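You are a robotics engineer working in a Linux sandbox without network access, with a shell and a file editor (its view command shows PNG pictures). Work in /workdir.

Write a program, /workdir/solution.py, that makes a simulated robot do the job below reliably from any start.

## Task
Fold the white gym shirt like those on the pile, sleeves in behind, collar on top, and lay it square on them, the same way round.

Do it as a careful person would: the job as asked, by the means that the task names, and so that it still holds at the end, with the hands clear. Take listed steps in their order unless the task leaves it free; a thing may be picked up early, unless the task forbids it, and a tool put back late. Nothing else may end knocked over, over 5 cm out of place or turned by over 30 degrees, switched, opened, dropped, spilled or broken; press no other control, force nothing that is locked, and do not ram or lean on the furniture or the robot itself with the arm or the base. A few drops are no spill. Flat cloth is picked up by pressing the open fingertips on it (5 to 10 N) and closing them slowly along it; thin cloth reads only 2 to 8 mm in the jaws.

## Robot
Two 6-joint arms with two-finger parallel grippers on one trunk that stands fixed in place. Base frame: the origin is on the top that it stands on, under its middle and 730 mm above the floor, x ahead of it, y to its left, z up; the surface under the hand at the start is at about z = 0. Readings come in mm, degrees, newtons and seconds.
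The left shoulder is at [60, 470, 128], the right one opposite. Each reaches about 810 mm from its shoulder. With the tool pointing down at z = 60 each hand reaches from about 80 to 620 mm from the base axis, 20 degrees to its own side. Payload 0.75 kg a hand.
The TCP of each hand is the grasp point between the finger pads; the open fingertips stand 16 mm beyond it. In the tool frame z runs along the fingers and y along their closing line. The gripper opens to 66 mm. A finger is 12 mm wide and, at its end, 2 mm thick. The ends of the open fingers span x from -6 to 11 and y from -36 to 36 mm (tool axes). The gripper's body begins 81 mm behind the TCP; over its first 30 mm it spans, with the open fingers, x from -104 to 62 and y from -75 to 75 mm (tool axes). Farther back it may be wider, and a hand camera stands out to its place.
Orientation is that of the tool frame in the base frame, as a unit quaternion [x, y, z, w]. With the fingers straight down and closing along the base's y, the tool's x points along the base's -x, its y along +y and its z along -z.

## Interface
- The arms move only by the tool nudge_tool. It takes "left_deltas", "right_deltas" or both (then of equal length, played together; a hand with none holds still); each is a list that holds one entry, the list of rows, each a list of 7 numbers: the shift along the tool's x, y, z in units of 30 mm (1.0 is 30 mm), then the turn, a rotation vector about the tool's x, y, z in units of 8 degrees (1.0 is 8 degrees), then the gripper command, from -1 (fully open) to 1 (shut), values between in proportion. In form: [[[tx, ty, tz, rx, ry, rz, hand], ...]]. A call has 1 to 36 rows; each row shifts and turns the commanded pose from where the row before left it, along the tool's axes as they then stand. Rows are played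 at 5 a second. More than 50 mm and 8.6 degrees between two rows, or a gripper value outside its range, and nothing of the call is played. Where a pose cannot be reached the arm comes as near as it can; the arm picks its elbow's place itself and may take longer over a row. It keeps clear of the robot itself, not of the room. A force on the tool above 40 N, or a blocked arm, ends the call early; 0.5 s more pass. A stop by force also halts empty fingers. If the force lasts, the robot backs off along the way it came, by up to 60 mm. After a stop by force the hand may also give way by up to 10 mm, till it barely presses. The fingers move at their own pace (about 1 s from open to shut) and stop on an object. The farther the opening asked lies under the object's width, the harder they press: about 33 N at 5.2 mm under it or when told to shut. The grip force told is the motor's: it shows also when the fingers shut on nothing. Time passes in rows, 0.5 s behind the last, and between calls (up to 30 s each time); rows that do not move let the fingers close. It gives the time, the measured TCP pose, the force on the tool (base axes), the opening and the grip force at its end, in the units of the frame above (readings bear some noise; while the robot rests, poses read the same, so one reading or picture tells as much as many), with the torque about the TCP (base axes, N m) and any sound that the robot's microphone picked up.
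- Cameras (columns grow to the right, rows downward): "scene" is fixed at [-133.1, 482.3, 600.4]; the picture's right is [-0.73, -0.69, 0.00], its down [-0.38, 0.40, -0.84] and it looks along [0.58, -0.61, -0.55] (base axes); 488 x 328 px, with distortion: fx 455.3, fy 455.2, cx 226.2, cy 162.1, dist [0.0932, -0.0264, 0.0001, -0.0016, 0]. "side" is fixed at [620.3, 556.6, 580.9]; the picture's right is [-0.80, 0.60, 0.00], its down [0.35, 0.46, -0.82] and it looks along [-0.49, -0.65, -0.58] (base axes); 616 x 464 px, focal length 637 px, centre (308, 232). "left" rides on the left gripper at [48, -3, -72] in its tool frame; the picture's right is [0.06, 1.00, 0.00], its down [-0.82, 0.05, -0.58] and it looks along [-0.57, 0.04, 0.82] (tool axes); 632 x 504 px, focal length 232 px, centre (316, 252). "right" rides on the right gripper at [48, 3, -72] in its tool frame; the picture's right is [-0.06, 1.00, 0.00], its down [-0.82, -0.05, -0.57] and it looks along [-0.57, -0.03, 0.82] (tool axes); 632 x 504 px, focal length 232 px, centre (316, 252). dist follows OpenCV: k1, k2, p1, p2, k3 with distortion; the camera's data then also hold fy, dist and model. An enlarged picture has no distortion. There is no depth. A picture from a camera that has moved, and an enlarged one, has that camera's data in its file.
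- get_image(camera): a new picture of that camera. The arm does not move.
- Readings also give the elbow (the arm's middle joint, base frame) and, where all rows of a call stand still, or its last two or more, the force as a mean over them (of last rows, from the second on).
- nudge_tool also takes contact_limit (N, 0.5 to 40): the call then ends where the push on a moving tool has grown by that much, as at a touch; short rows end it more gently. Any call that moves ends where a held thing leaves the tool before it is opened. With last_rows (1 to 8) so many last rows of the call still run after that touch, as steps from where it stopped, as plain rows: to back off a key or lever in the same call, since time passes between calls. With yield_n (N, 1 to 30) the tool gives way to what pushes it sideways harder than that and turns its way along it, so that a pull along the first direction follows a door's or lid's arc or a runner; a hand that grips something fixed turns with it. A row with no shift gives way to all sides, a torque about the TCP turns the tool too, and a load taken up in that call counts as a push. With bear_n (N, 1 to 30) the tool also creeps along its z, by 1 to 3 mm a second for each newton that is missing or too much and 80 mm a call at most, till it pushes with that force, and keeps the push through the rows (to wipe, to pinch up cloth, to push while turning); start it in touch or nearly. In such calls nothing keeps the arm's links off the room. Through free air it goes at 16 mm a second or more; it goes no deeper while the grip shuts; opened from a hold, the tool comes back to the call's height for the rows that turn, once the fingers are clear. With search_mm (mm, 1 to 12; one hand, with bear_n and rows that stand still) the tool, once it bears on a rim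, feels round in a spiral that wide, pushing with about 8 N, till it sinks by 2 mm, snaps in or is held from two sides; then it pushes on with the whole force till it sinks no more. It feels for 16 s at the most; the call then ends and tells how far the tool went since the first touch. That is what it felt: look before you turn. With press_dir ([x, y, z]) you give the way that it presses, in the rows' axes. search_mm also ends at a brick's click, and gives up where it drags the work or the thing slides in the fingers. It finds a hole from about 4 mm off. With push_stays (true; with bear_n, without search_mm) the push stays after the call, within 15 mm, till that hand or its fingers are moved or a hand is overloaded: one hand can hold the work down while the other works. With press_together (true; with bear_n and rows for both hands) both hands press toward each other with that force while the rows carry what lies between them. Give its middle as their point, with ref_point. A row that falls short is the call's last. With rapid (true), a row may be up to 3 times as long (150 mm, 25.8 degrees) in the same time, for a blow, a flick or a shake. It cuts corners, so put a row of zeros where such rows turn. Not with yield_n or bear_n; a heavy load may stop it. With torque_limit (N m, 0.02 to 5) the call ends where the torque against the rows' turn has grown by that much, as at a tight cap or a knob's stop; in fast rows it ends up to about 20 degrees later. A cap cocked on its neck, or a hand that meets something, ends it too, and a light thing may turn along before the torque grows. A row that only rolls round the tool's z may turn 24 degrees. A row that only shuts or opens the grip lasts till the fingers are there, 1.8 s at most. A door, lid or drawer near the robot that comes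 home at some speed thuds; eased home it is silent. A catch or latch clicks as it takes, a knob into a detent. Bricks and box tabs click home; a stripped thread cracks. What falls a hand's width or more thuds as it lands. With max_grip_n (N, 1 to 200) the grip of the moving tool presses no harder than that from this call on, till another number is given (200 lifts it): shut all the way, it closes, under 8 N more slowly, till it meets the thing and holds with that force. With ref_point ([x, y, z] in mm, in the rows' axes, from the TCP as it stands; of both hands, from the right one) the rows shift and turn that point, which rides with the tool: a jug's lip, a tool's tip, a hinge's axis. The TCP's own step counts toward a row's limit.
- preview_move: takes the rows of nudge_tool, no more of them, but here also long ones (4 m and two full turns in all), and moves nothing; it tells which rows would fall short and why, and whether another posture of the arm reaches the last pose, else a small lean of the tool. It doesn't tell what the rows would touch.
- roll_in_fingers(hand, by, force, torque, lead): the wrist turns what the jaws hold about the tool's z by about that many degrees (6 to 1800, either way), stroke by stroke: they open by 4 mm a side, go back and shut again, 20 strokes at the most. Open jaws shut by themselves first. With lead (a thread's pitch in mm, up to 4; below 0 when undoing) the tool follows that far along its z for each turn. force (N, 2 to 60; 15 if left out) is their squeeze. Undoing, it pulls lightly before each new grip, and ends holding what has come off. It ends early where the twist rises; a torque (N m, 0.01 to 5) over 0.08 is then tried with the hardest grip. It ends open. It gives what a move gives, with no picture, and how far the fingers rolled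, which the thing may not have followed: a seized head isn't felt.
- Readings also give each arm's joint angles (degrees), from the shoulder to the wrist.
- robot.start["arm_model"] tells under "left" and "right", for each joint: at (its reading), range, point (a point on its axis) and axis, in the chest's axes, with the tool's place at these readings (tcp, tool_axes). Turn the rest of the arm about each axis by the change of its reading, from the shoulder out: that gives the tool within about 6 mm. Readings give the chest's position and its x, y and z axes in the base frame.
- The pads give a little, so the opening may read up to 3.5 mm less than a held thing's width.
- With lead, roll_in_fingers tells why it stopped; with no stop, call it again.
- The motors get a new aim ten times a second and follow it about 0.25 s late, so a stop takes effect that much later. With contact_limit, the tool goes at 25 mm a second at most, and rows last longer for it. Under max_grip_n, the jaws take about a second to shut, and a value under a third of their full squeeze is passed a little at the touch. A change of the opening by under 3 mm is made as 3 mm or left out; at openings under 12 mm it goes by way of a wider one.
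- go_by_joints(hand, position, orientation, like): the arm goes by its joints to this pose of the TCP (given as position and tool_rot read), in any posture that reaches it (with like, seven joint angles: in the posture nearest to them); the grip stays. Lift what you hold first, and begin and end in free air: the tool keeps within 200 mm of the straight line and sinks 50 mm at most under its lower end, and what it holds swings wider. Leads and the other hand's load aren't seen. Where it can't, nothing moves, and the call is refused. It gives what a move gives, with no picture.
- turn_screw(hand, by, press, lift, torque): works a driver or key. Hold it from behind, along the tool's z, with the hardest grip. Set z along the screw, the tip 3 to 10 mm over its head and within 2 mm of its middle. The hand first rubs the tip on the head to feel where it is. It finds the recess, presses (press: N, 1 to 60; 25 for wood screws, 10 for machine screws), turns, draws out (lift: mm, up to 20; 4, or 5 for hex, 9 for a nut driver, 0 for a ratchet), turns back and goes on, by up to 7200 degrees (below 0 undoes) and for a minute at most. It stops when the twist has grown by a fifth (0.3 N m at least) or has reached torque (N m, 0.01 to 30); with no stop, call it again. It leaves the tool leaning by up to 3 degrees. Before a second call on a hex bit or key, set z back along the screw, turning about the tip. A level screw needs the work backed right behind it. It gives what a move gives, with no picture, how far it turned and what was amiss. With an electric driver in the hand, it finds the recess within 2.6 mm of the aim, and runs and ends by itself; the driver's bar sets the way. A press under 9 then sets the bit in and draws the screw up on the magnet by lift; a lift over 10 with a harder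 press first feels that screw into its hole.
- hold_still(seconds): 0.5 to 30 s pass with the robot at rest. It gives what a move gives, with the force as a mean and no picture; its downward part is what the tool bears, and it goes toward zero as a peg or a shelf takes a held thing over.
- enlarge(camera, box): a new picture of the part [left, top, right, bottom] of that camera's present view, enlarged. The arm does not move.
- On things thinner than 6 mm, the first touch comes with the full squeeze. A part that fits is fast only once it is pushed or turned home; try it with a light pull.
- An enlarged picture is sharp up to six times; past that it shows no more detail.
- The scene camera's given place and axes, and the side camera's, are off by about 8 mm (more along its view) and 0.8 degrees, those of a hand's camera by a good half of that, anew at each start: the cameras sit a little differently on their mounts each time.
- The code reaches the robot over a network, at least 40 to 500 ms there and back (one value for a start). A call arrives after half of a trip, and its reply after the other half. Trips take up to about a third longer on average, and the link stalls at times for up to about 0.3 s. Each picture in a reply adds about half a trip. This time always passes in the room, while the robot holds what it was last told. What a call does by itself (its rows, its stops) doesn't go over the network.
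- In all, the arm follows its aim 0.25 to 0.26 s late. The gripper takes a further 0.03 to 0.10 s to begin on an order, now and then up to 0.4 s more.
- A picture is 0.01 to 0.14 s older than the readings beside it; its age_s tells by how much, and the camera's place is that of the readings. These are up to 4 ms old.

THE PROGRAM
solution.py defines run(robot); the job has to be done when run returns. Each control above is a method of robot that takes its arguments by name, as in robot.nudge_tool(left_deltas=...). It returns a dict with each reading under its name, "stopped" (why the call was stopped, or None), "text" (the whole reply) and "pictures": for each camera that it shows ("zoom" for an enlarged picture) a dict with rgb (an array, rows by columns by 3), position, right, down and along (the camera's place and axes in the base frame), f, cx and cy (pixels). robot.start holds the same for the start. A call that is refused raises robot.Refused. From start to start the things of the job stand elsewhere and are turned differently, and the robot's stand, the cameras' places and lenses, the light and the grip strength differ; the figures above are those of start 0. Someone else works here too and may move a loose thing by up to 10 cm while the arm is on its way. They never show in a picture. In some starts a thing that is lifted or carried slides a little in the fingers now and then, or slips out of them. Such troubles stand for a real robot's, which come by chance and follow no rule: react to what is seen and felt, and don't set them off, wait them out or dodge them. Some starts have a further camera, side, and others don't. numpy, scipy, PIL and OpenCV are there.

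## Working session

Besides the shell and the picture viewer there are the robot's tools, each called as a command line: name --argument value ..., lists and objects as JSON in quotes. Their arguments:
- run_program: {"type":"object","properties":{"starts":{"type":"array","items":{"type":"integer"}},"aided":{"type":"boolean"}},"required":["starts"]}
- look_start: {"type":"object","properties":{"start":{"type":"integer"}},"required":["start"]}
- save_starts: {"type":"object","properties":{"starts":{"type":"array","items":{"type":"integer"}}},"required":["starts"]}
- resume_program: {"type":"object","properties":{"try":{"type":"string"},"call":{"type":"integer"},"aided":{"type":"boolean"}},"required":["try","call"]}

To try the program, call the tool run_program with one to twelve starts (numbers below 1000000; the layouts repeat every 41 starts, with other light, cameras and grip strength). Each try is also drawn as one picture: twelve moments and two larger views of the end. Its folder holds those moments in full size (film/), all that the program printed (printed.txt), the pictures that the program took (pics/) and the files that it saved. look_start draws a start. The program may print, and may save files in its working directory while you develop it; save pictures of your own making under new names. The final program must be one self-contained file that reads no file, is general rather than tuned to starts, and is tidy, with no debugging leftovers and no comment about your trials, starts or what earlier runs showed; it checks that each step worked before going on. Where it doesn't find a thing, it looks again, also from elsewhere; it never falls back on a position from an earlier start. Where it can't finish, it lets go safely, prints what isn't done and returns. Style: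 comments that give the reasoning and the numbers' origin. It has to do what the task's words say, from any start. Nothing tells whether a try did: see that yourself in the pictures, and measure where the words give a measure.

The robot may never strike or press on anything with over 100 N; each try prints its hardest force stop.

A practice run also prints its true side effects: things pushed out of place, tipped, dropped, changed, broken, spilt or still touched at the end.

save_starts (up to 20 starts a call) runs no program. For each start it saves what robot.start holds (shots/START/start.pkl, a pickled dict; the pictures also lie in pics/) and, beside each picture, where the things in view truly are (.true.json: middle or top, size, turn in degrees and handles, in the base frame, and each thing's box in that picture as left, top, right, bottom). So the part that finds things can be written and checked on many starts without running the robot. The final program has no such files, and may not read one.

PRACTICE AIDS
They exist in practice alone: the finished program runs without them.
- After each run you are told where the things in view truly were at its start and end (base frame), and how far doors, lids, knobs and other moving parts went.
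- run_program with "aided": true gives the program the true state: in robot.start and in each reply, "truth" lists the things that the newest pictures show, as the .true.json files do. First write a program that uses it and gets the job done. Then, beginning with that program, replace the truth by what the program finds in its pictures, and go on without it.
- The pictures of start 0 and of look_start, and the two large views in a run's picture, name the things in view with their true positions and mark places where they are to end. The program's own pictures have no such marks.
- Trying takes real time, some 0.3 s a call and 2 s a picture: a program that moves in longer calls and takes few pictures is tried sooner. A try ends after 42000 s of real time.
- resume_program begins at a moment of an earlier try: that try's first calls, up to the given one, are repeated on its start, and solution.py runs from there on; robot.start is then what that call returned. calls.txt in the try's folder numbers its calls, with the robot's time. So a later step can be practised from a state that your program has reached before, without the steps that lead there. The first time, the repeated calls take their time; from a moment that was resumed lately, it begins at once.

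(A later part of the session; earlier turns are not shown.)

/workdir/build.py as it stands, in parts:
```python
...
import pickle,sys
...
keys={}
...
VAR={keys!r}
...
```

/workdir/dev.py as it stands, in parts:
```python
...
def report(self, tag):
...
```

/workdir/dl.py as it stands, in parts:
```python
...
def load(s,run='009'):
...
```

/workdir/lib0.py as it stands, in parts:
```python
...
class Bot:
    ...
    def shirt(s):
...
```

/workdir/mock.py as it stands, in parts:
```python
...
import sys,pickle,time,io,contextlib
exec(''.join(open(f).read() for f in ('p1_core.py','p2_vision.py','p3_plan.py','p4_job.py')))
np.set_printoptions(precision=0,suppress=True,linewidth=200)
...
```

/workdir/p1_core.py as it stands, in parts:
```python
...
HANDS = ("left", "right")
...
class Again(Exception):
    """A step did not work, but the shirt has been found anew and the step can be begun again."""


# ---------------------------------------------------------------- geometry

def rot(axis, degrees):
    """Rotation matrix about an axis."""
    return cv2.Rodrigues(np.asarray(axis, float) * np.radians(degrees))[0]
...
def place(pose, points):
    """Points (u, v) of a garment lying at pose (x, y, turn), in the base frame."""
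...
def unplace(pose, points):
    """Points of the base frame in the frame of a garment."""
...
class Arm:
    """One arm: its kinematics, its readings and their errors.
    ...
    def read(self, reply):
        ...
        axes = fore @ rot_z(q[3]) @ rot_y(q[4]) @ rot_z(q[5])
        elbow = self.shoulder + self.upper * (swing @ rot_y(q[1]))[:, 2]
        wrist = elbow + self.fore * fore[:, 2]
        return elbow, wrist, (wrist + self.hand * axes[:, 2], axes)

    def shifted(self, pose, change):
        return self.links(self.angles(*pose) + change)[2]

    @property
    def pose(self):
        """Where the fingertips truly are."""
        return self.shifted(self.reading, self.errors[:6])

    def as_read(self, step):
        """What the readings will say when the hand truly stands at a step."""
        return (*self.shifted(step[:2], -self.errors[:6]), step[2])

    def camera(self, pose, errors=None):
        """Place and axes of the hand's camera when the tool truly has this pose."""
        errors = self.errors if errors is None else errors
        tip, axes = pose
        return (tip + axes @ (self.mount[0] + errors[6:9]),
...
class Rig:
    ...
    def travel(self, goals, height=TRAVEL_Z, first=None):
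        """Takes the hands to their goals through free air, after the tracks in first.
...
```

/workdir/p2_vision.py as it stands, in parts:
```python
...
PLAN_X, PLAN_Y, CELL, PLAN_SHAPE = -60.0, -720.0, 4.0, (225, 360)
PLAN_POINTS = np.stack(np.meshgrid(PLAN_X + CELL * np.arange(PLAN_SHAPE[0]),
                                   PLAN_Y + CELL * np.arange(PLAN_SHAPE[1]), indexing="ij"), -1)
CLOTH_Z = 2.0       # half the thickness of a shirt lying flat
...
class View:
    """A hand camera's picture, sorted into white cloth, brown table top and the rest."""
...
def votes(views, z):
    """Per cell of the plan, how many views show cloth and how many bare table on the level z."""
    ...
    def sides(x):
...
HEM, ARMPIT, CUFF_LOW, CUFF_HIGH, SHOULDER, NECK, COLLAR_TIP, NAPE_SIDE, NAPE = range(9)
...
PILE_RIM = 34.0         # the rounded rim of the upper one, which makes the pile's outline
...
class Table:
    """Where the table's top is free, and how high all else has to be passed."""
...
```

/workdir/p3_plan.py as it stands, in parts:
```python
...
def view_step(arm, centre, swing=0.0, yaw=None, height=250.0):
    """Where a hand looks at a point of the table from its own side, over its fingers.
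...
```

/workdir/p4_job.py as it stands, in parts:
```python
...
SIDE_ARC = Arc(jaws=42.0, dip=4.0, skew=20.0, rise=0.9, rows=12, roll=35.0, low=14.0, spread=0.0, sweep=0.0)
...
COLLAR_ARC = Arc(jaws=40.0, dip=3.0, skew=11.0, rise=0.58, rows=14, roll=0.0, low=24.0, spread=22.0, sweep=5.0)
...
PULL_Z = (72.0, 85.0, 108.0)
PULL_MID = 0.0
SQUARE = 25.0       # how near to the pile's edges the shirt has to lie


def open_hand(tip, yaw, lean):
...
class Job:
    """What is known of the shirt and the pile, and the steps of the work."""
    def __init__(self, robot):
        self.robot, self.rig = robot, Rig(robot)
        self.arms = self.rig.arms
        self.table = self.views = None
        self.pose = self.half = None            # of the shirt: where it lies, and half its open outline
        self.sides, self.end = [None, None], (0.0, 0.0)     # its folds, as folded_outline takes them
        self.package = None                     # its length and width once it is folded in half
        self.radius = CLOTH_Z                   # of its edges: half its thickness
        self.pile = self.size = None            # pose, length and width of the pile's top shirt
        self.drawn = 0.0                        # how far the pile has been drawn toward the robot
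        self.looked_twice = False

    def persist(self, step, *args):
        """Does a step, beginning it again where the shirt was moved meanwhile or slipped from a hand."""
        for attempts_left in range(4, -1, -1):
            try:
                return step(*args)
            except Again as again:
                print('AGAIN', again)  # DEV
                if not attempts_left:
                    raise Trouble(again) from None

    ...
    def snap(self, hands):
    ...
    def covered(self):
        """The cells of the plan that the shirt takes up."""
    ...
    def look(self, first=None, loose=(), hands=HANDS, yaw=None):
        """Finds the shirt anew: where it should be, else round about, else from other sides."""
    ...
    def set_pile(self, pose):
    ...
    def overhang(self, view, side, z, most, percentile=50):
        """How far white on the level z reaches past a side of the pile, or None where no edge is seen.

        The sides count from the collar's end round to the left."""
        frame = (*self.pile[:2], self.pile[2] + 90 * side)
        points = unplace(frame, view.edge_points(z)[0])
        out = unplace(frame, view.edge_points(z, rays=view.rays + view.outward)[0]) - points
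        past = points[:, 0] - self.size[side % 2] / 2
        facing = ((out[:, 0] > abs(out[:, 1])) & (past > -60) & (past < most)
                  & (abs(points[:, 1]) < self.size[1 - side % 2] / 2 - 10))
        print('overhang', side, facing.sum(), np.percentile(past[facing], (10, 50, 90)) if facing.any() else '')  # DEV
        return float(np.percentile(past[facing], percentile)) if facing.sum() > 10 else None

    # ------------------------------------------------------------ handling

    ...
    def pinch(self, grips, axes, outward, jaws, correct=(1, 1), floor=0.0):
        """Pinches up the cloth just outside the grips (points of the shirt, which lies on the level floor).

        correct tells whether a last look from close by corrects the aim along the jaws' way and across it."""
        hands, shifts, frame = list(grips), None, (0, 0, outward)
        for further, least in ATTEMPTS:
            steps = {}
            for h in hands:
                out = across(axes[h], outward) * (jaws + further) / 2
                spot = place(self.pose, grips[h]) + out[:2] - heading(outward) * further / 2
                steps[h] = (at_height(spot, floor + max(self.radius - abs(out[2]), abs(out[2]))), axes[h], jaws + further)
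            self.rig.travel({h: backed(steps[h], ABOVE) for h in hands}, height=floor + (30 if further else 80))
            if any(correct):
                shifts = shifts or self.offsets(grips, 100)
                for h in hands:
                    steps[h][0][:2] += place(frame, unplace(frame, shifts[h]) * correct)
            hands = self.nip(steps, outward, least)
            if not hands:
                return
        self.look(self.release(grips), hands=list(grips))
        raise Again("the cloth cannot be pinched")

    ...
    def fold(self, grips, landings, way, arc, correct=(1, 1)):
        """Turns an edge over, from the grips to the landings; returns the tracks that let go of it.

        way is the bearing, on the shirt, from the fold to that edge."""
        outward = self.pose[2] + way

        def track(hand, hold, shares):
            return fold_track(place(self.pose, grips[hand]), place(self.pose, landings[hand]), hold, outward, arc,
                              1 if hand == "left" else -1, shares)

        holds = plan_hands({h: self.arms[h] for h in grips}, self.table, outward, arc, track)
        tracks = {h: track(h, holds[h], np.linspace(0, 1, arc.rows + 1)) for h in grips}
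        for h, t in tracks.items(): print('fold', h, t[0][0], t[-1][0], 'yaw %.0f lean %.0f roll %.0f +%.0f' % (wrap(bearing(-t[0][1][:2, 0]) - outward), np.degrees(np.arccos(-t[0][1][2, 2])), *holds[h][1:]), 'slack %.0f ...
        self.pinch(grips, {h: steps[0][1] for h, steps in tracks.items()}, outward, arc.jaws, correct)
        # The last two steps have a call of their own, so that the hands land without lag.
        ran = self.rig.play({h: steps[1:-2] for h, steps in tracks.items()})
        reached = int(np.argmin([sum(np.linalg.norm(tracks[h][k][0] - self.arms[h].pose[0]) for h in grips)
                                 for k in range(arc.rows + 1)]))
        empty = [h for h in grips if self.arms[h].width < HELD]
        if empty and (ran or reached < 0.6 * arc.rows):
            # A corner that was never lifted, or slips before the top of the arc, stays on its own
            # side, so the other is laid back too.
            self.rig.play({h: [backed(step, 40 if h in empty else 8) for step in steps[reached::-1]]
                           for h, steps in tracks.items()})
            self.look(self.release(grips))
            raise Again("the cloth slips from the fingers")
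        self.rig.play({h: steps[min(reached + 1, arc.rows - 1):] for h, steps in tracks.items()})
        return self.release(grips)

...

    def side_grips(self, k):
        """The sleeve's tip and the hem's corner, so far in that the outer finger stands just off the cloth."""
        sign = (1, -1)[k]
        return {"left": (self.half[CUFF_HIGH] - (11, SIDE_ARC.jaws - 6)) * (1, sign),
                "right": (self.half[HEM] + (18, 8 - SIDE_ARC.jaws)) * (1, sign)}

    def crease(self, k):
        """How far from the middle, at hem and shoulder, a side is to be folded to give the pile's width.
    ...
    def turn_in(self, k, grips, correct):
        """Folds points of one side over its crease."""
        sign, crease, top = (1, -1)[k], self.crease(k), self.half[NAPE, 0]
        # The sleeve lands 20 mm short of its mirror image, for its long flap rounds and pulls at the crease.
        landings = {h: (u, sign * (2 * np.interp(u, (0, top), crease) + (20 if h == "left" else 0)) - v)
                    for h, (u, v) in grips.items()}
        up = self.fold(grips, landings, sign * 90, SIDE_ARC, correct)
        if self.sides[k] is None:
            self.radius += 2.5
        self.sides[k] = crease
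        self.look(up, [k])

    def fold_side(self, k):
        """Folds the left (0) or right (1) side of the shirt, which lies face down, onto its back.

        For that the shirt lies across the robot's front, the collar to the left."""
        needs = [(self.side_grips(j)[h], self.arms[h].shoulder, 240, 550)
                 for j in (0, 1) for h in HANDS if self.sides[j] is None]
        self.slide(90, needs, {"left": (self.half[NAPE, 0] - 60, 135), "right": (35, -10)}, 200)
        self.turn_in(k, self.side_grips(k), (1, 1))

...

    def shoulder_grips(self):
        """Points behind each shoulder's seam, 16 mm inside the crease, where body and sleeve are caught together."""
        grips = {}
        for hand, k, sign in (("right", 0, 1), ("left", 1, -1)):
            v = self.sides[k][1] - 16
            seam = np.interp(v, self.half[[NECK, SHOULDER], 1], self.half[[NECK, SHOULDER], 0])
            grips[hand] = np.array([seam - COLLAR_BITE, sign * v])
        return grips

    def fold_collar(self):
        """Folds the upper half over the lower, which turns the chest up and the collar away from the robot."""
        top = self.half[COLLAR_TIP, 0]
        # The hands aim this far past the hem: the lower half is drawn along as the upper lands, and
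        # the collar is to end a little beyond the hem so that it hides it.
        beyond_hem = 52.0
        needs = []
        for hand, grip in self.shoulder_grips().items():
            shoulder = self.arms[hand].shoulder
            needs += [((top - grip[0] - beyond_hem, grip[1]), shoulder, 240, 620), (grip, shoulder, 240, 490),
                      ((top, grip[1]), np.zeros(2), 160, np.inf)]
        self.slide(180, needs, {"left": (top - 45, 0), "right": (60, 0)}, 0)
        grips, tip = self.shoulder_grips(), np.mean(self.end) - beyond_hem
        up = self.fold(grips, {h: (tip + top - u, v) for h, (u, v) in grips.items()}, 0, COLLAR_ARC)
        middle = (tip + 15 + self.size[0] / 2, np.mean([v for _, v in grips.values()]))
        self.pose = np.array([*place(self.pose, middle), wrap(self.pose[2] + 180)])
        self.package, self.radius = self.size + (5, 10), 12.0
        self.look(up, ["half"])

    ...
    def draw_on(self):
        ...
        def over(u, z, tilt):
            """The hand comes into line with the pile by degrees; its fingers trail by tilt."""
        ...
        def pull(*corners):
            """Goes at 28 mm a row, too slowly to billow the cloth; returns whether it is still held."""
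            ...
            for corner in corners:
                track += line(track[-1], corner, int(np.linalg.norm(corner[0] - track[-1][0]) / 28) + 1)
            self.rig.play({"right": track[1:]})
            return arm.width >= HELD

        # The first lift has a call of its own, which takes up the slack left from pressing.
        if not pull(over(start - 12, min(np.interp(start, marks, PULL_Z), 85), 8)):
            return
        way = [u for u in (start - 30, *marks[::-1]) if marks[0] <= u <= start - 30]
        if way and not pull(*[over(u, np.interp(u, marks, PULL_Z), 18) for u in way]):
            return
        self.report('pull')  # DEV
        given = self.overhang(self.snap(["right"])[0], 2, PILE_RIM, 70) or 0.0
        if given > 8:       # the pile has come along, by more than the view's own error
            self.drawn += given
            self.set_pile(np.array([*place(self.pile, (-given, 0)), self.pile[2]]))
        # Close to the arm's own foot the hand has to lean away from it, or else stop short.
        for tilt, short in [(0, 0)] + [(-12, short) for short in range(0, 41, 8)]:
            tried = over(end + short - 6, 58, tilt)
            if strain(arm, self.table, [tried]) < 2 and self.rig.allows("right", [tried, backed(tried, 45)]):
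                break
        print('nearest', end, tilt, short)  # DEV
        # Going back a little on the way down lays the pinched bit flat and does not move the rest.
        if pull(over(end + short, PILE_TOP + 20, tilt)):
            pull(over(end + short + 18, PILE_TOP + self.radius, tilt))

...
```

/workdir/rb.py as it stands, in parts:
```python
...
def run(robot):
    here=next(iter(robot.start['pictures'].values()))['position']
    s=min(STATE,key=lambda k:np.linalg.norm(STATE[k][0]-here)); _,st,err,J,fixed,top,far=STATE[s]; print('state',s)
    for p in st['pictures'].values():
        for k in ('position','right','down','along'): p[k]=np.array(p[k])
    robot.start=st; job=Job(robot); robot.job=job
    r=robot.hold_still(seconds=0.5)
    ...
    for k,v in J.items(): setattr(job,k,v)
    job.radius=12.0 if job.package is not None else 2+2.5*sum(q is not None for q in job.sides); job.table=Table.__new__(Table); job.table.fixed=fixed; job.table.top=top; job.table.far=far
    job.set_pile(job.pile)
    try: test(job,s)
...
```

View /workdir/v/a.png

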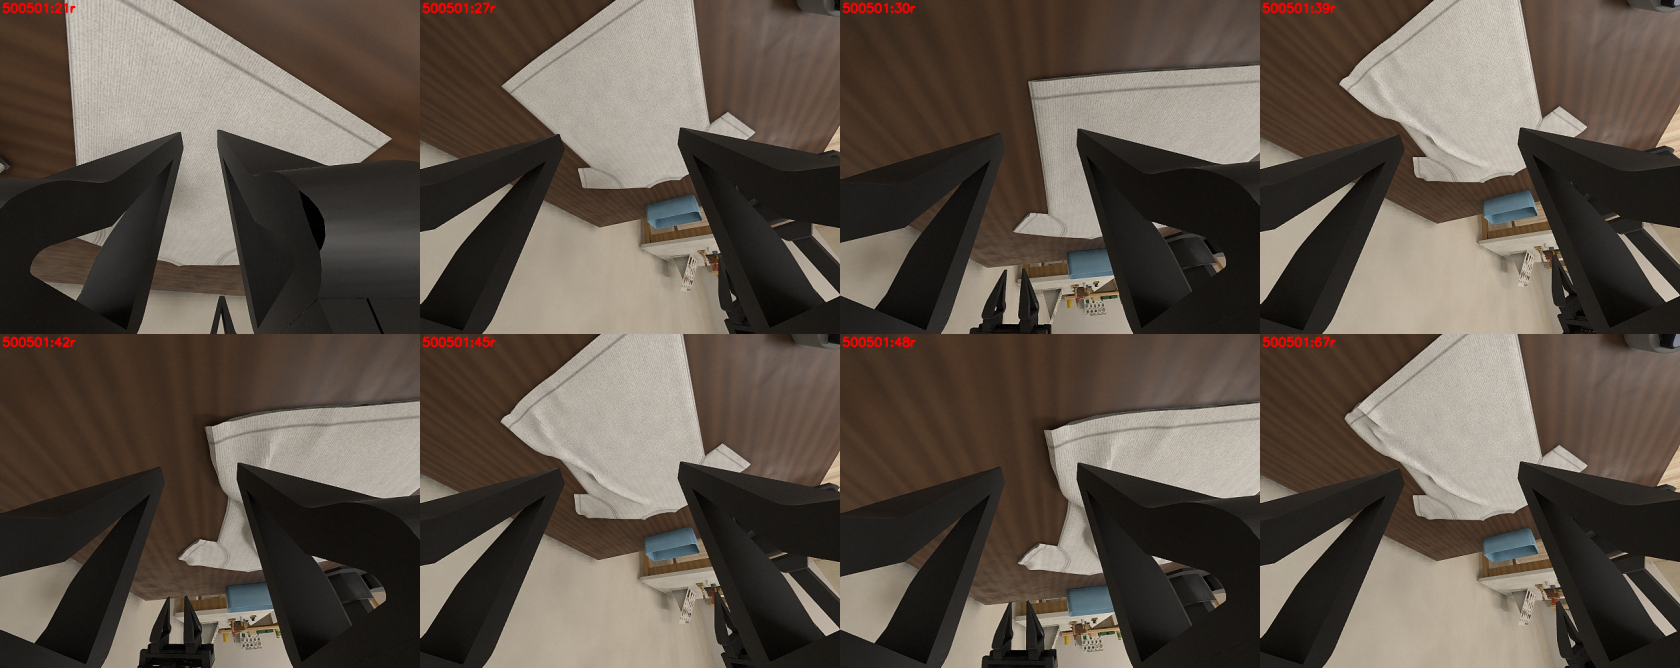

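View /workdir/v/b.png

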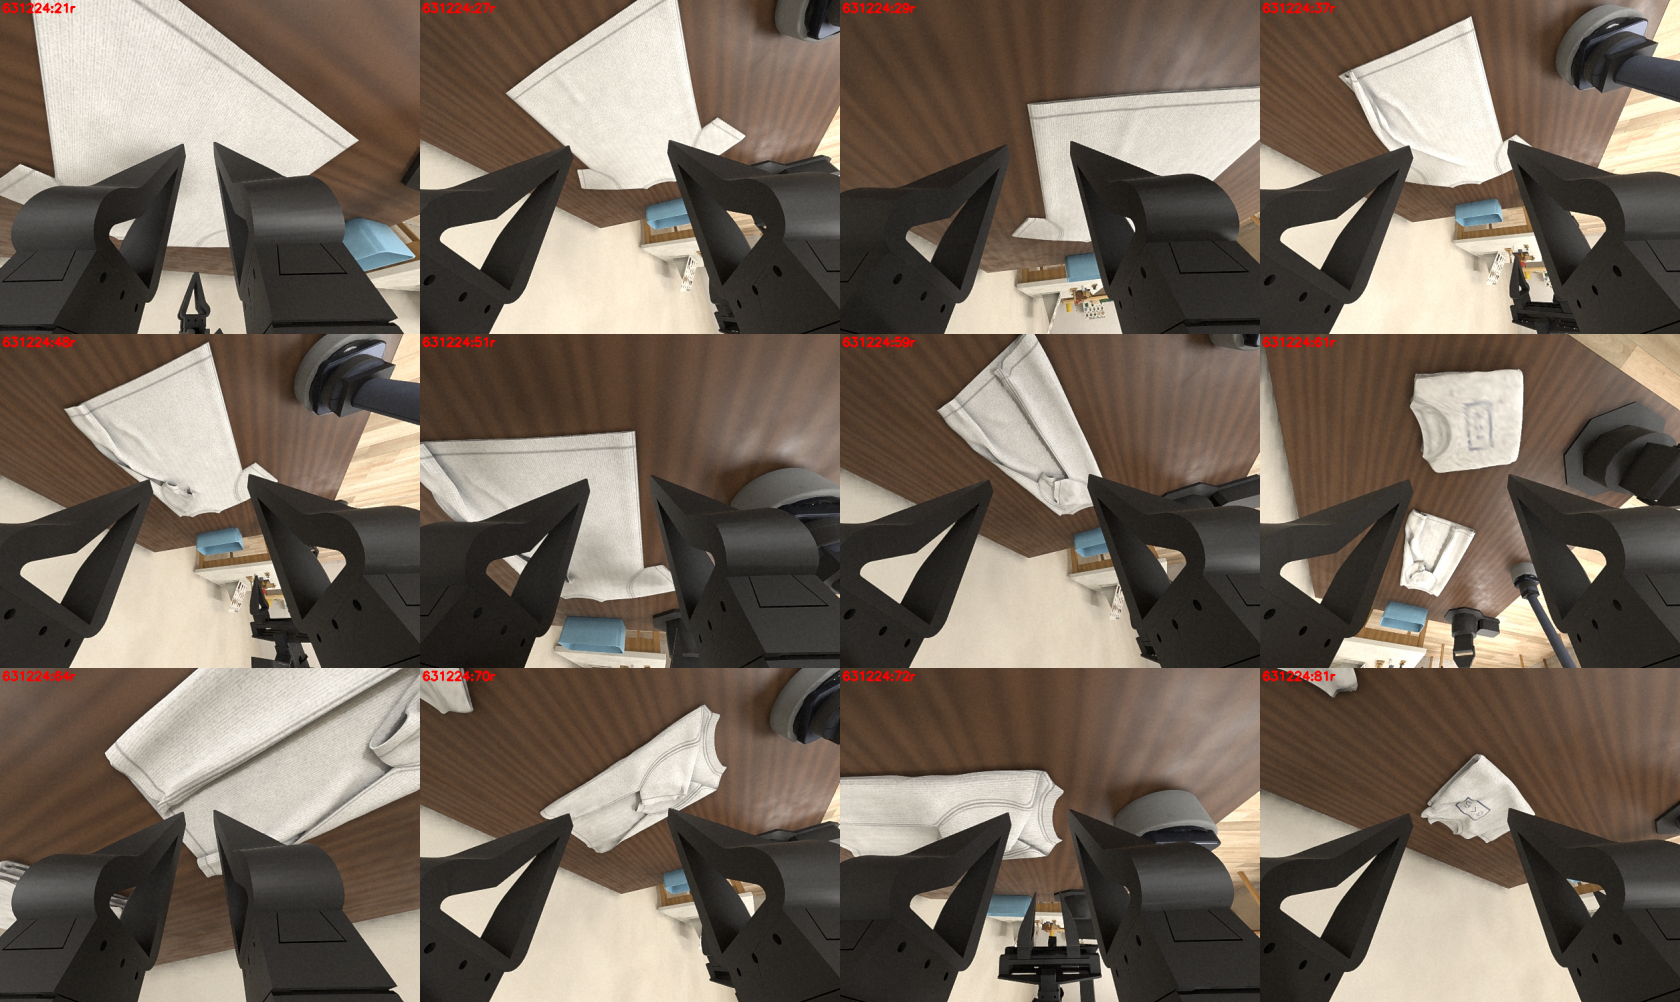

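```bash
cd /workdir && python3 - <<'E'
import re
s=open('p4_job.py').read()
def sub(a,b):
    global s
    assert s.count(a)==1,(s.count(a),a); s=s.replace(a,b)
sub('''        raise Again("the cloth cannot be pinched")''','''        raise Slipped("the cloth cannot be pinched")''')
sub('''            raise Again("the cloth slips from the fingers")''','''            raise Slipped("the cloth slips from the fingers")''')
sub('''    def side_grips(self, k):
        """The sleeve's tip and the hem's corner, so far in that the outer finger stands just off the cloth."""
        sign = (1, -1)[k]
        return {"left": (self.half[CUFF_HIGH] - (11, SIDE_ARC.jaws - 6)) * (1, sign),
                "right": (self.half[HEM] + (18, 8 - SIDE_ARC.jaws)) * (1, sign)}
''','''    def side_grips(self, k, corners=None):
        """Points inside the sleeve's tip and the hem's corner, such that the outer finger stands just off the cloth."""
        corners = corners or {"left": self.half[CUFF_HIGH], "right": self.half[HEM]}
        inward = {"left": (-11, 6 - SIDE_ARC.jaws), "right": (18, 8 - SIDE_ARC.jaws)}
        return {h: (corner + inward[h]) * (1, (1, -1)[k]) for h, corner in corners.items()}
''')
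a=s.index("        self.turn_in(k, self.side_grips(k), (1, 1))"); b=s.index("    def shoulder_grips")
s=s[:a]+'''        with suppress(Slipped):     # the corners then lie elsewhere, and tuck_in seeks them
            self.turn_in(k, self.side_grips(k), (1, 1))

    def strays(self, k):
        """For each hand the outermost corner that the views show outside a side's crease, in its half of the shirt."""
        sign, top = (1, -1)[k], self.half[NAPE, 0]
        cloth, table = votes(self.views, CLOTH_Z)
        white = ndimage.binary_opening((cloth > 0.5) & (table < 0.5) & (self.table.height == 0), np.ones((3, 3)))
        # Glare on the wood is white too, but does not hang together with the shirt.
        white = ndimage.binary_propagation(white & self.covered(), mask=white)
        points = unplace(self.pose, PLAN_POINTS[white]) * (1, sign)
        u, v = points.T
        # Seen at a slant, the crease itself hides up to 30 mm of the table behind it.
        outside = ((v > np.interp(u, (0, top), self.crease(k)) + 30) & (v < self.half[CUFF_HIGH, 1] + 30)
                   & (u > -20) & (u < top))
        corners = {}
        for hand, part, way in (("left", u > 0.55 * top, (0.2, 1)), ("right", u < 0.3 * top, (-0.6, 1))):
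            found = points[outside & part]
            print('stray', hand, len(found) * CELL ** 2)  # DEV
            if len(found) * CELL ** 2 > 400:
                corners[hand] = found[np.argmax(found @ way)]
        return corners

    def tuck_in(self, k):
        """Checks that all of a side has gone over, and folds in what has not."""
        corners = self.strays(k)
        if corners:
            spots = {h: place(self.pose, grip) for h, grip in self.side_grips(k, corners).items()}
            self.rig.travel({h: view_step(self.arms[h], spot, height=170.0) for h, spot in spots.items()})
            self.views += self.snap(spots)
            corners = self.strays(k)
        if corners:
            print('tuck', corners)  # DEV
            self.turn_in(k, self.side_grips(k, corners), (0, 0))
            raise Again("a part of the side stays outside its crease")
        if self.sides[k] is None:
            self.sides[k] = self.crease(k)
            self.look(loose=[k])

'''+s[b:]
sub('''        if self.sides[k] is None:
            self.radius += 2.5
        self.sides[k] = crease
''','''        self.sides[k] = crease
''')
sub('''        self.radius = CLOTH_Z                   # of its edges: half its thickness
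''','')
sub('''    def persist(self''','''    @property
    def radius(self):
        """Of the shirt's edges: half its thickness, which grows with each fold."""
        return 12.0 if self.package is not None else CLOTH_Z + 2.5 * sum(side is not None for side in self.sides)

    def persist(self''')
sub('''        self.package, self.radius = self.size + (5, 10), 12.0''','''        self.package = self.size + (5, 10)''')
sub('''        up = self.fold(grips, {h: (tip + top - u, v) for h, (u, v) in grips.items()}, 0, COLLAR_ARC)
        middle = (tip + 15 + self.size[0] / 2, np.mean([v for _, v in grips.values()]))
''','''        # The middle between the shoulders is brought over the middle of the hem.
        at_hem, at_shoulders = (self.sides[0] - self.sides[1]) / 2
        landings = {h: (tip + top - u, v + at_hem - at_shoulders) for h, (u, v) in grips.items()}
        up = self.fold(grips, landings, 0, COLLAR_ARC)
        middle = (tip + 15 + self.size[0] / 2, at_hem)
''')
a=s.index("        way = [u for u in (start - 30"); b=s.index("        # Close to the arm's own foot")
s=s[:a]+'''        raised = 0.0
        for u in np.arange(start - LEG, end + 25, -LEG):
            if not pull(over(u, np.interp(u, marks, PULL_Z) + raised, 18)):
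                return
            given = self.overhang(self.snap(["right"])[0], 2, PILE_RIM, 70) or 0.0
            print('leg %.0f z %.0f given %.1f' % (u, arm.pose[0][2], given))  # DEV
            # Where the pile has come along, by more than the view's own error, the hand goes on
            # higher: the cloth then bends less round the rim and drags at it half as hard.
            if given > 7:
                raised = 40.0
                self.drawn += given
                self.set_pile(np.array([*place(self.pile, (-given, 0)), self.pile[2]]))
        self.report('pull')  # DEV
'''+s[b:]
sub("PULL_MID = 0.0\n","PULL_MID = 0.0\nLEG = 30.0          # after each such way the pile is checked\nBACK = 18.0\n")
sub("end + short + 18,","end + short + BACK,")
open('p4_job.py','w').write(s)
s=open('p1_core.py').read()
sub('''can be begun again."""

''','''can be begun again."""


class Slipped(Again):
    """The fingers have missed or lost the cloth, and may have shifted its edge."""

''')
open('p1_core.py','w').write(s)
s=open('rb.py').read()
sub("job.radius=12.0 if job.package is not None else 2+2.5*sum(q is not None for q in job.sides); ","")
open('rb.py','w').write(s)
E
sed -i 's/        print(.overhang.*# DEV$//' p4_job.py && python3 - <<'E'
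s=open('/workdir/p4_job.py').read()
s=s.replace("- 10))\n\n        return float(np.perc","- 10))\n        if percentile > 50: print('overhang', side, facing.sum(), np.percentile(past[facing], (10, 50, 90)) if facing.any() else '')  # DEV\n        return float(np.perc")
open('/workdir/p4_job.py','w').write(s)
E
cat mock.py | head -60; cat t9.py | head -30; python3 -c "
import random; random.seed(5)
print([l+41*random.randrange(100,20000) for l in (0,2,4,7,11,13,15,16,18,19,22,23)])"
```

```text
# kinematic dry run of the job on surveyed layouts
import sys,pickle,time,io,contextlib
exec(''.join(open(f).read() for f in ('p1_core.py','p2_vision.py','p3_plan.py','p4_job.py')))
np.set_printoptions(precision=0,suppress=True,linewidth=200)
SV=pickle.load(open('v/survey.pkl','rb'))
import glob,json
for n in range(40):
    if n in SV: continue
    th={}
    for f in glob.glob(f'shots/{n}/pics/*.true.json'):
        for t in json.load(open(f))['things']: th[(t['name'],tuple(t['centre']))]=t
    t=[t for t in th.values() if 'neck' in t][0]; oc=np.array(t['own_corners'])[:,:2]; o=(oc[0]+oc[1])/2
    p=max((t for t in th.values() if t['name'].startswith('folded')),key=lambda t:t['centre'][2]); bk=[t for t in th.values() if 'basket' in t['name']][0]['centre']
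    top=plan_mask(np.array([(-60,-560),(735,-560),(735,660),(-60,660.)])); fx=np.where(top,0,600.)
    fx[plan_mask(np.array([(-100,-55),(100,-55),(100,55),(-100,55.)])+bk[:2])]=80; fx[np.linalg.norm(PLAN_POINTS,axis=2)<55]=600
    for y in (470,-470): fx[np.linalg.norm(PLAN_POINTS-(60,y),axis=2)<110]=80
    SV[n]=(np.r_[o,bearing((oc[2]+oc[3])/2-o)],T_SHIRT,np.r_[p['centre'][:2],p['yaw']+90],np.array([221,180.]),fx,top,None)
SVT=plan_mask(np.array([(-60,-560),(735,-560),(735,660),(-60,660.)]))[:,100].sum()
class Bot:
    class Refused(Exception): pass
    def __init__(s,st):
        s.start=dict(st); s.p={h:(np.array(st[h+'_position'],float),Rotation.from_quat(st[h+'_tool_rot']).as_matrix()) for h in HANDS}; s.t=0; s.arms={h:Arm(h,st) for h in HANDS}; s.job=None
    def preview_move(s,right_deltas):
        p,R=s.p['right']; bad=False; assert len(right_deltas[0])<=36
        for r in right_deltas[0]:
            r=np.array(r); p,R=(p+R@r[:3]*30,R@cv2.Rodrigues(np.radians(r[3:6]*8))[0]); t=p+16*R[:,2]
            o=t[:2]-(60,-470); d=np.linalg.norm(o); o=o/d; tilt=np.degrees(np.arcsin(R[:2,2]@o)); rad=min(abs(R[:2,1]@o)*1.3,1)
            lim=np.interp(t[2],(15,60),[rad*np.interp(tilt,(-20,-10,0,15,30),a)+(1-rad)*np.interp(tilt,(-20,-10,0,15,30),b) for a,b in (((147,158,169,205,229),(114,124,137,175,213)),((143,147,156,170,193),(118,118,123,131,157)))])
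            bad|=d<lim
        s.t+=.3
        return {'text':'fall short' if bad else 'ok'}
    def nudge_tool(s,**kw):
        rows={h:kw[h+'_deltas'][0] for h in HANDS if h+'_deltas' in kw}; n=len(next(iter(rows.values()))); assert n<=36 and all(len(r)==n for r in rows.values())
        sl={h:99 for h in HANDS}; gap=999; hg=999; head=999; post=999
        for k in range(n):
            for h,r in rows.items():
                r=np.array(r[k]); assert np.linalg.norm(r[:3])*30<=50*(1+2*('rapid' in kw)) and np.linalg.norm(r[3:6])*8<=8.6*(1+2*('rapid' in kw)),(h,k,r)
                p,R=s.p[h]; s.p[h]=(p+R@r[:3]*30,R@cv2.Rodrigues(np.radians(r[3:6]*8))[0])
            T={h:(s.p[h][0]+16*s.p[h][1][:,2],s.p[h][1]) for h in HANDS}
            for h in rows:
                sl[h]=min(sl[h],s.arms[h].slack(*T[h]))
                if s.job.table is not None: head=min(head,s.job.table.headroom(*T[h]))
                post=min(post,np.linalg.norm(s.arms[h].spine(T[h])[:,:2],axis=1).min())
            gap=min(gap,np.linalg.norm(s.arms['left'].spine(T['left'])[:,None]-s.arms['right'].spine(T['right']),axis=2).min()); hg=min(hg,hand_gap(T['left'],T['right']))
        s.t+=n*.2+.8
        bad=min(sl.values())<0 or gap<170 or hg<0 or head<-30 or post<110
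        if bad or V: print('   %s call rows %d slack %.0f %.0f gap %.0f handgap %.0f head %.0f post %.0f t=%.0f'%('!!' if bad else '  ',n,sl['left'],sl['right'],gap,hg,head,post,s.t))
        if 'bear_n' in kw:
            for h in rows: p,R=s.p[h]; s.p[h]=(p+R[:,2]*(p[2]+16*R[2,2]-2-abs(R[2,1])*max(0,(1-rows[h][-1][6])*16.5))/-R[2,2],R)
        o={'stopped':None,'text':''}
        for h in HANDS: o.update({h+'_position':s.p[h][0],h+'_tool_rot':Rotation.from_matrix(s.p[h][1]).as_quat(),h+'_grip_width':3.})
        return o
def survey(self):
    for stop in SURVEY: self.rig.travel({h: (np.array(tip, float), tool(yaw, lean), OPEN) for h, (tip, yaw, lean) in stop.items()})
    self.pose,self.half,self.pile,self.size,fixed,top,_=SV[s]
    fixed=np.where(~top&(PLAN_POINTS[...,0]<680),1.,fixed)
    fixed=fixed.copy()
    bk=[t for f in glob.glob(f'shots/{s}/pics/*.true.json') for t in json.load(open(f))['things'] if 'basket' in t['name']][0]['centre']; far=bk[0]+438
    if top[:,100].sum()==SVT: top=plan_mask(np.array([(-60,-620),(far,-620),(far,660),(-60,660.)])); fixed=np.where((fixed==80)|(PLAN_POINTS[...,0]<200)&(fixed==600),fixed,np.where(top,0,np.where(PLAN_POINTS[...,0]>far-60,600.,1.)))
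    self.table=Table.__new__(Table); self.table.far=far; self.table.fixed=fixed; self.table.top=top; self.table.set_pile(place(self.pile, pile_outline(self.half, *self.size)))
import pickle,re,glob,os,sys
exec(''.join(open(f).read() for f in ('p1_core.py','p2_vision.py','p3_plan.py','p4_job.py')))
from mont import mont
ims=[]
for d,k in (('runs/024_start411',0),('runs/024_start709',0),('runs/024_start837',1)):
    st,err,pics=pickle.load(open(d+'/views.pkl','rb')); arms={h:Arm(h,st) for h in HANDS}
    for h in HANDS: arms[h].errors=err[h]
    V=lambda p:View(dict(p[2],rgb=cv2.imdecode(p[2]['rgb'],1)),arms[p[1]])
    i=[i for i,p in enumerate(pics) if p[3].get('sides') and p[3]['sides'][k] is not None][0]
    vs=[V(p) for p in pics[i:i+2]]
    ims+=[cv2.imdecode(p[2]['rgb'],1)[...,::-1].copy() for p in pics[i:i+2]]
    c,t=votes(vs,2.); im=np.dstack([c,t,c*0])*120; ims.append(cv2.resize(im[::-1,::-1][:, 60:320].astype(np.uint8),(632,504)))
cv2.imwrite('v/show.png',mont(ims,3,480))
[347270, 485770, 716192, 43057, 629648, 338673, 73774, 214815, 156187, 503581, 634292, 335362]
```

```bash
cd /workdir && cat > t11.py <<'E'
import pickle,re,glob,os,sys,io,contextlib
exec(''.join(open(f).read() for f in ('p1_core.py','p2_vision.py','p3_plan.py','p4_job.py')))
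np.set_printoptions(precision=0,suppress=True)
for d in sorted(glob.glob(f'runs/{sys.argv[1]}_*')):
    st,err,pics=pickle.load(open(d+'/views.pkl','rb')); arms={h:Arm(h,st) for h in HANDS}
    for h in HANDS: arms[h].errors=err[h]
    V=lambda p:View(dict(p[2],rgb=cv2.imdecode(p[2]['rgb'],1)),arms[p[1]])
    job=Job.__new__(Job); job.package=None; job.table=Table([V(p) for p in pics[:12]],[a.shoulder for a in arms.values()]); out=[]
    for k in (1,0):
        I=[i for i,p in enumerate(pics) if p[3].get('sides') and p[3]['sides'][k] is not None]
        if '500501' in d: I=[i for i,p in enumerate(pics) if p[0]==38][:k]
        if not I: continue
        i=I[0]; job.views=[V(p) for p in pics[i:i+2]]
        for a,b in pics[i+2][3].items(): setattr(job,a,b)
        job.set_pile(job.pile); f=io.StringIO()
        with contextlib.redirect_stdout(f): c=job.strays(k)
        out.append((f.getvalue().replace('stray','').split(),c,[unplace(job.pose,q[:2]) for q in pics[i+1][4][0]['own_corners']] if c else ''))
    print(d,out)
E
python3 t11.py 039; cat > variants.py <<'E'
A=''; M='PULL_MID=20.; PULL_Z=(70.,80.,108.)'; B='; BACK=9.'
S=[347270, 485770, 716192, 43057, 629648, 338673, 73774, 214815, 156187, 503581, 634292, 335362]
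VAR={s:[A+'pass',M,'pass'+B,M+B][i%4] for i,s in enumerate(S)}
E
```

```text
runs/039_start153130 [(['left', '0.0', 'right', '0.0'], {}, ''), (['left', '0.0', 'right', '0.0'], {}, '')]
runs/039_start211732 [(['left', '0.0', 'right', '0.0'], {}, ''), (['left', '0.0', 'right', '0.0'], {}, '')]
runs/039_start332269 [(['left', '0.0', 'right', '0.0'], {}, ''), (['left', '0.0', 'right', '0.0'], {}, '')]
runs/039_start335595 [(['left', '0.0', 'right', '0.0'], {}, ''), (['left', '0.0', 'right', '0.0'], {}, '')]
runs/039_start344196 [(['left', '0.0', 'right', '0.0'], {}, ''), (['left', '0.0', 'right', '0.0'], {}, '')]
runs/039_start40007 [(['left', '0.0', 'right', '0.0'], {}, ''), (['left', '0.0', 'right', '0.0'], {}, '')]
runs/039_start482713 [(['left', '0.0', 'right', '0.0'], {}, ''), (['left', '0.0', 'right', '0.0'], {}, '')]
runs/039_start500501 [(['left', '13632.0', 'right', '3312.0'], {'left': array([305., 238.]), 'right': array([  8., 161.])}, [array([  10., -152.]), array([  3., 165.]), array([348., 254.]), array([ 313., -230.])])]
runs/039_start626596 [(['left', '0.0', 'right', '0.0'], {}, ''), (['left', '0.0', 'right', '0.0'], {}, '')]
runs/039_start631224 [(['left', '7056.0', 'right', '368.0'], {'left': array([321., 230.])}, [array([  0., -60.]), array([  4., 166.]), array([348., 255.]), array([ 311., -240.])]), (['left', '0.0', 'right', '0.0'], {}, '')]
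runs/039_start70708 [(['left', '0.0', 'right', '0.0'], {}, ''), (['left', '0.0', 'right', '0.0'], {}, '')]
runs/039_start713140 [(['left', '0.0', 'right', '0.0'], {}, ''), (['left', '0.0', 'right', '0.0'], {}, '')]
```

save_starts --starts '[347270,485770,716192,43057,629648,338673,73774,214815,156187,503581,634292,335362]'

```text
shots/347270: start.pkl, pics/000_scene.true.json, pics/000_right.true.json, pics/000_left.true.json, pics/000_side.true.json
shots/485770: start.pkl, pics/000_scene.true.json, pics/000_right.true.json, pics/000_left.true.json, pics/000_side.true.json
shots/716192: start.pkl, pics/000_scene.true.json, pics/000_right.true.json, pics/000_left.true.json, pics/000_side.true.json
shots/43057: start.pkl, pics/000_scene.true.json, pics/000_right.true.json, pics/000_left.true.json, pics/000_side.true.json
shots/629648: start.pkl, pics/000_scene.true.json, pics/000_right.true.json, pics/000_left.true.json, pics/000_side.true.json
shots/338673: start.pkl, pics/000_scene.true.json, pics/000_right.true.json, pics/000_left.true.json, pics/000_side.true.json
shots/73774: start.pkl, pics/000_scene.true.json, pics/000_right.true.json, pics/000_left.true.json, pics/000_side.true.json
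shots/214815: start.pkl, pics/000_scene.true.json, pics/000_right.true.json, pics/000_left.true.json, pics/000_side.true.json
shots/156187: start.pkl, pics/000_scene.true.json, pics/000_right.true.json, pics/000_left.true.json, pics/000_side.true.json
shots/503581: start.pkl, pics/000_scene.true.json, pics/000_right.true.json, pics/000_left.true.json, pics/000_side.true.json
shots/634292: start.pkl, pics/000_scene.true.json, pics/000_right.true.json, pics/000_left.true.json, pics/000_side.true.json
shots/335362: start.pkl, pics/000_scene.true.json, pics/000_right.true.json, pics/000_left.true.json, pics/000_side.true.json
```

```bash
cd /workdir && sed -n 60,90p mock.py | cut -c1-220; timeout 500 python3 mock.py 0,2,13 2>&1 | tail -20 | cut -c1-200; python3 build.py
```

```text
    self.table=Table.__new__(Table); self.table.far=far; self.table.fixed=fixed; self.table.top=top; self.table.set_pile(place(self.pile, pile_outline(self.half, *self.size)))
class FV:
    cloth=table=None
    def sample(s,a,b): return np.zeros(1)
def lap(self):
    self.rig.travel({'right':self.over_pile()})
    if hasattr(self,'sh'): self.set_pile(np.r_[place(self.pile,(self.sh,0)),self.pile[2]]); del self.sh
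_sh=Job.shove
def shove(self,a,b): r=_sh(self,a,b); self.sh=b-self.size[0]/2-11; return r
Job.shove=shove
Job.look_at_pile=lap; Job.overhang=lambda s,v,side,*a:2. if side else -10.; Job.stray=lambda s,k:None; Job.report=lambda *a:None
Job.survey=survey; Job.snap=lambda self,h:[FV()]; Job.measure=lambda *a:True; Job.dev=lambda *a:None; Job.offsets=lambda s,p,r:{h:np.zeros(2) for h in p}
_pp=plan_path
def plan_path(table,polygon,a,b):
    p=_pp(table,polygon,a,b); print('   room',np.array([table.room(place(q,along_outline(polygon,10))).min() for q in p])[::2]); return p
V=len(sys.argv)>2 and sys.argv[2]=='v'
for s in (map(int,sys.argv[1].split(',')) if len(sys.argv)>1 else range(40)):
    print('==',s); b=Bot(pickle.load(open(f'shots/{s}/start.pkl','rb'))); t=time.process_time(); run(b); print('cpu %.1f sim %.0f'%(time.process_time()-t,b.t))
== 0
   room [ 80.  68.  60.  60.  64.  61.  40.  36.  48.  74.  93. 106.]
slide [135. 120.   1.] -> [ 340. -112.   90.] {'left': array([375., 130.]), 'right': array([ 35., -30.])} 23
fold left [567. 218.   2.] [317. 218.  14.] yaw -74 lean 10 roll 35 +0 slack 11 head 35
fold right [472. -94.   2.] [392. -94.  14.] yaw 89 lean 11 roll 35 +0 slack 15 head 43
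PINCH {'left': 3.0, 'right': 3.0}
Traceback (most recent call last):
  File "/workdir/mock.py", line 77, in <module>
    print('==',s); b=Bot(pickle.load(open(f'shots/{s}/start.pkl','rb'))); t=time.process_time(); run(b); print('cpu %.1f sim %.0f'%(time.process_time()-t,b.t))
                                                                                                 ~~~^^^
  File "<string>", line 1458, in run
  File "<string>", line 898, in persist
  File "<string>", line 1228, in tuck_in
  File "<string>", line 1209, in strays
  File "<string>", line 426, in votes
  File "<string>", line 426, in <genexpr>
AttributeError: 'FV' object has no attribute 'plan'
[347270, 485770, 716192, 43057, 629648, 338673, 73774, 214815, 156187, 503581, 634292, 335362]
```

```bash
cd /workdir && sed -i 's/Job.stray=lambda s,k:None/Job.strays=lambda s,k:{}/' mock.py && timeout 500 python3 mock.py 0,2,13 2>&1 | grep -E "==|!!|Not|Trace|Err|cpu|lies" | cut -c1-200; python3 build.py
```

```text
== 0
The shirt lies folded on the pile.
cpu 2.5 sim 154
== 2
The shirt lies folded on the pile.
cpu 2.4 sim 151
== 13
   !! call rows 10 slack -0 19 gap 369 handgap 161 head 72 post 319 t=44
   !! call rows 2 slack -1 15 gap 370 handgap 167 head 23 post 300 t=46
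The shirt lies folded on the pile.
cpu 2.4 sim 169
[347270, 485770, 716192, 43057, 629648, 338673, 73774, 214815, 156187, 503581, 634292, 335362]
```

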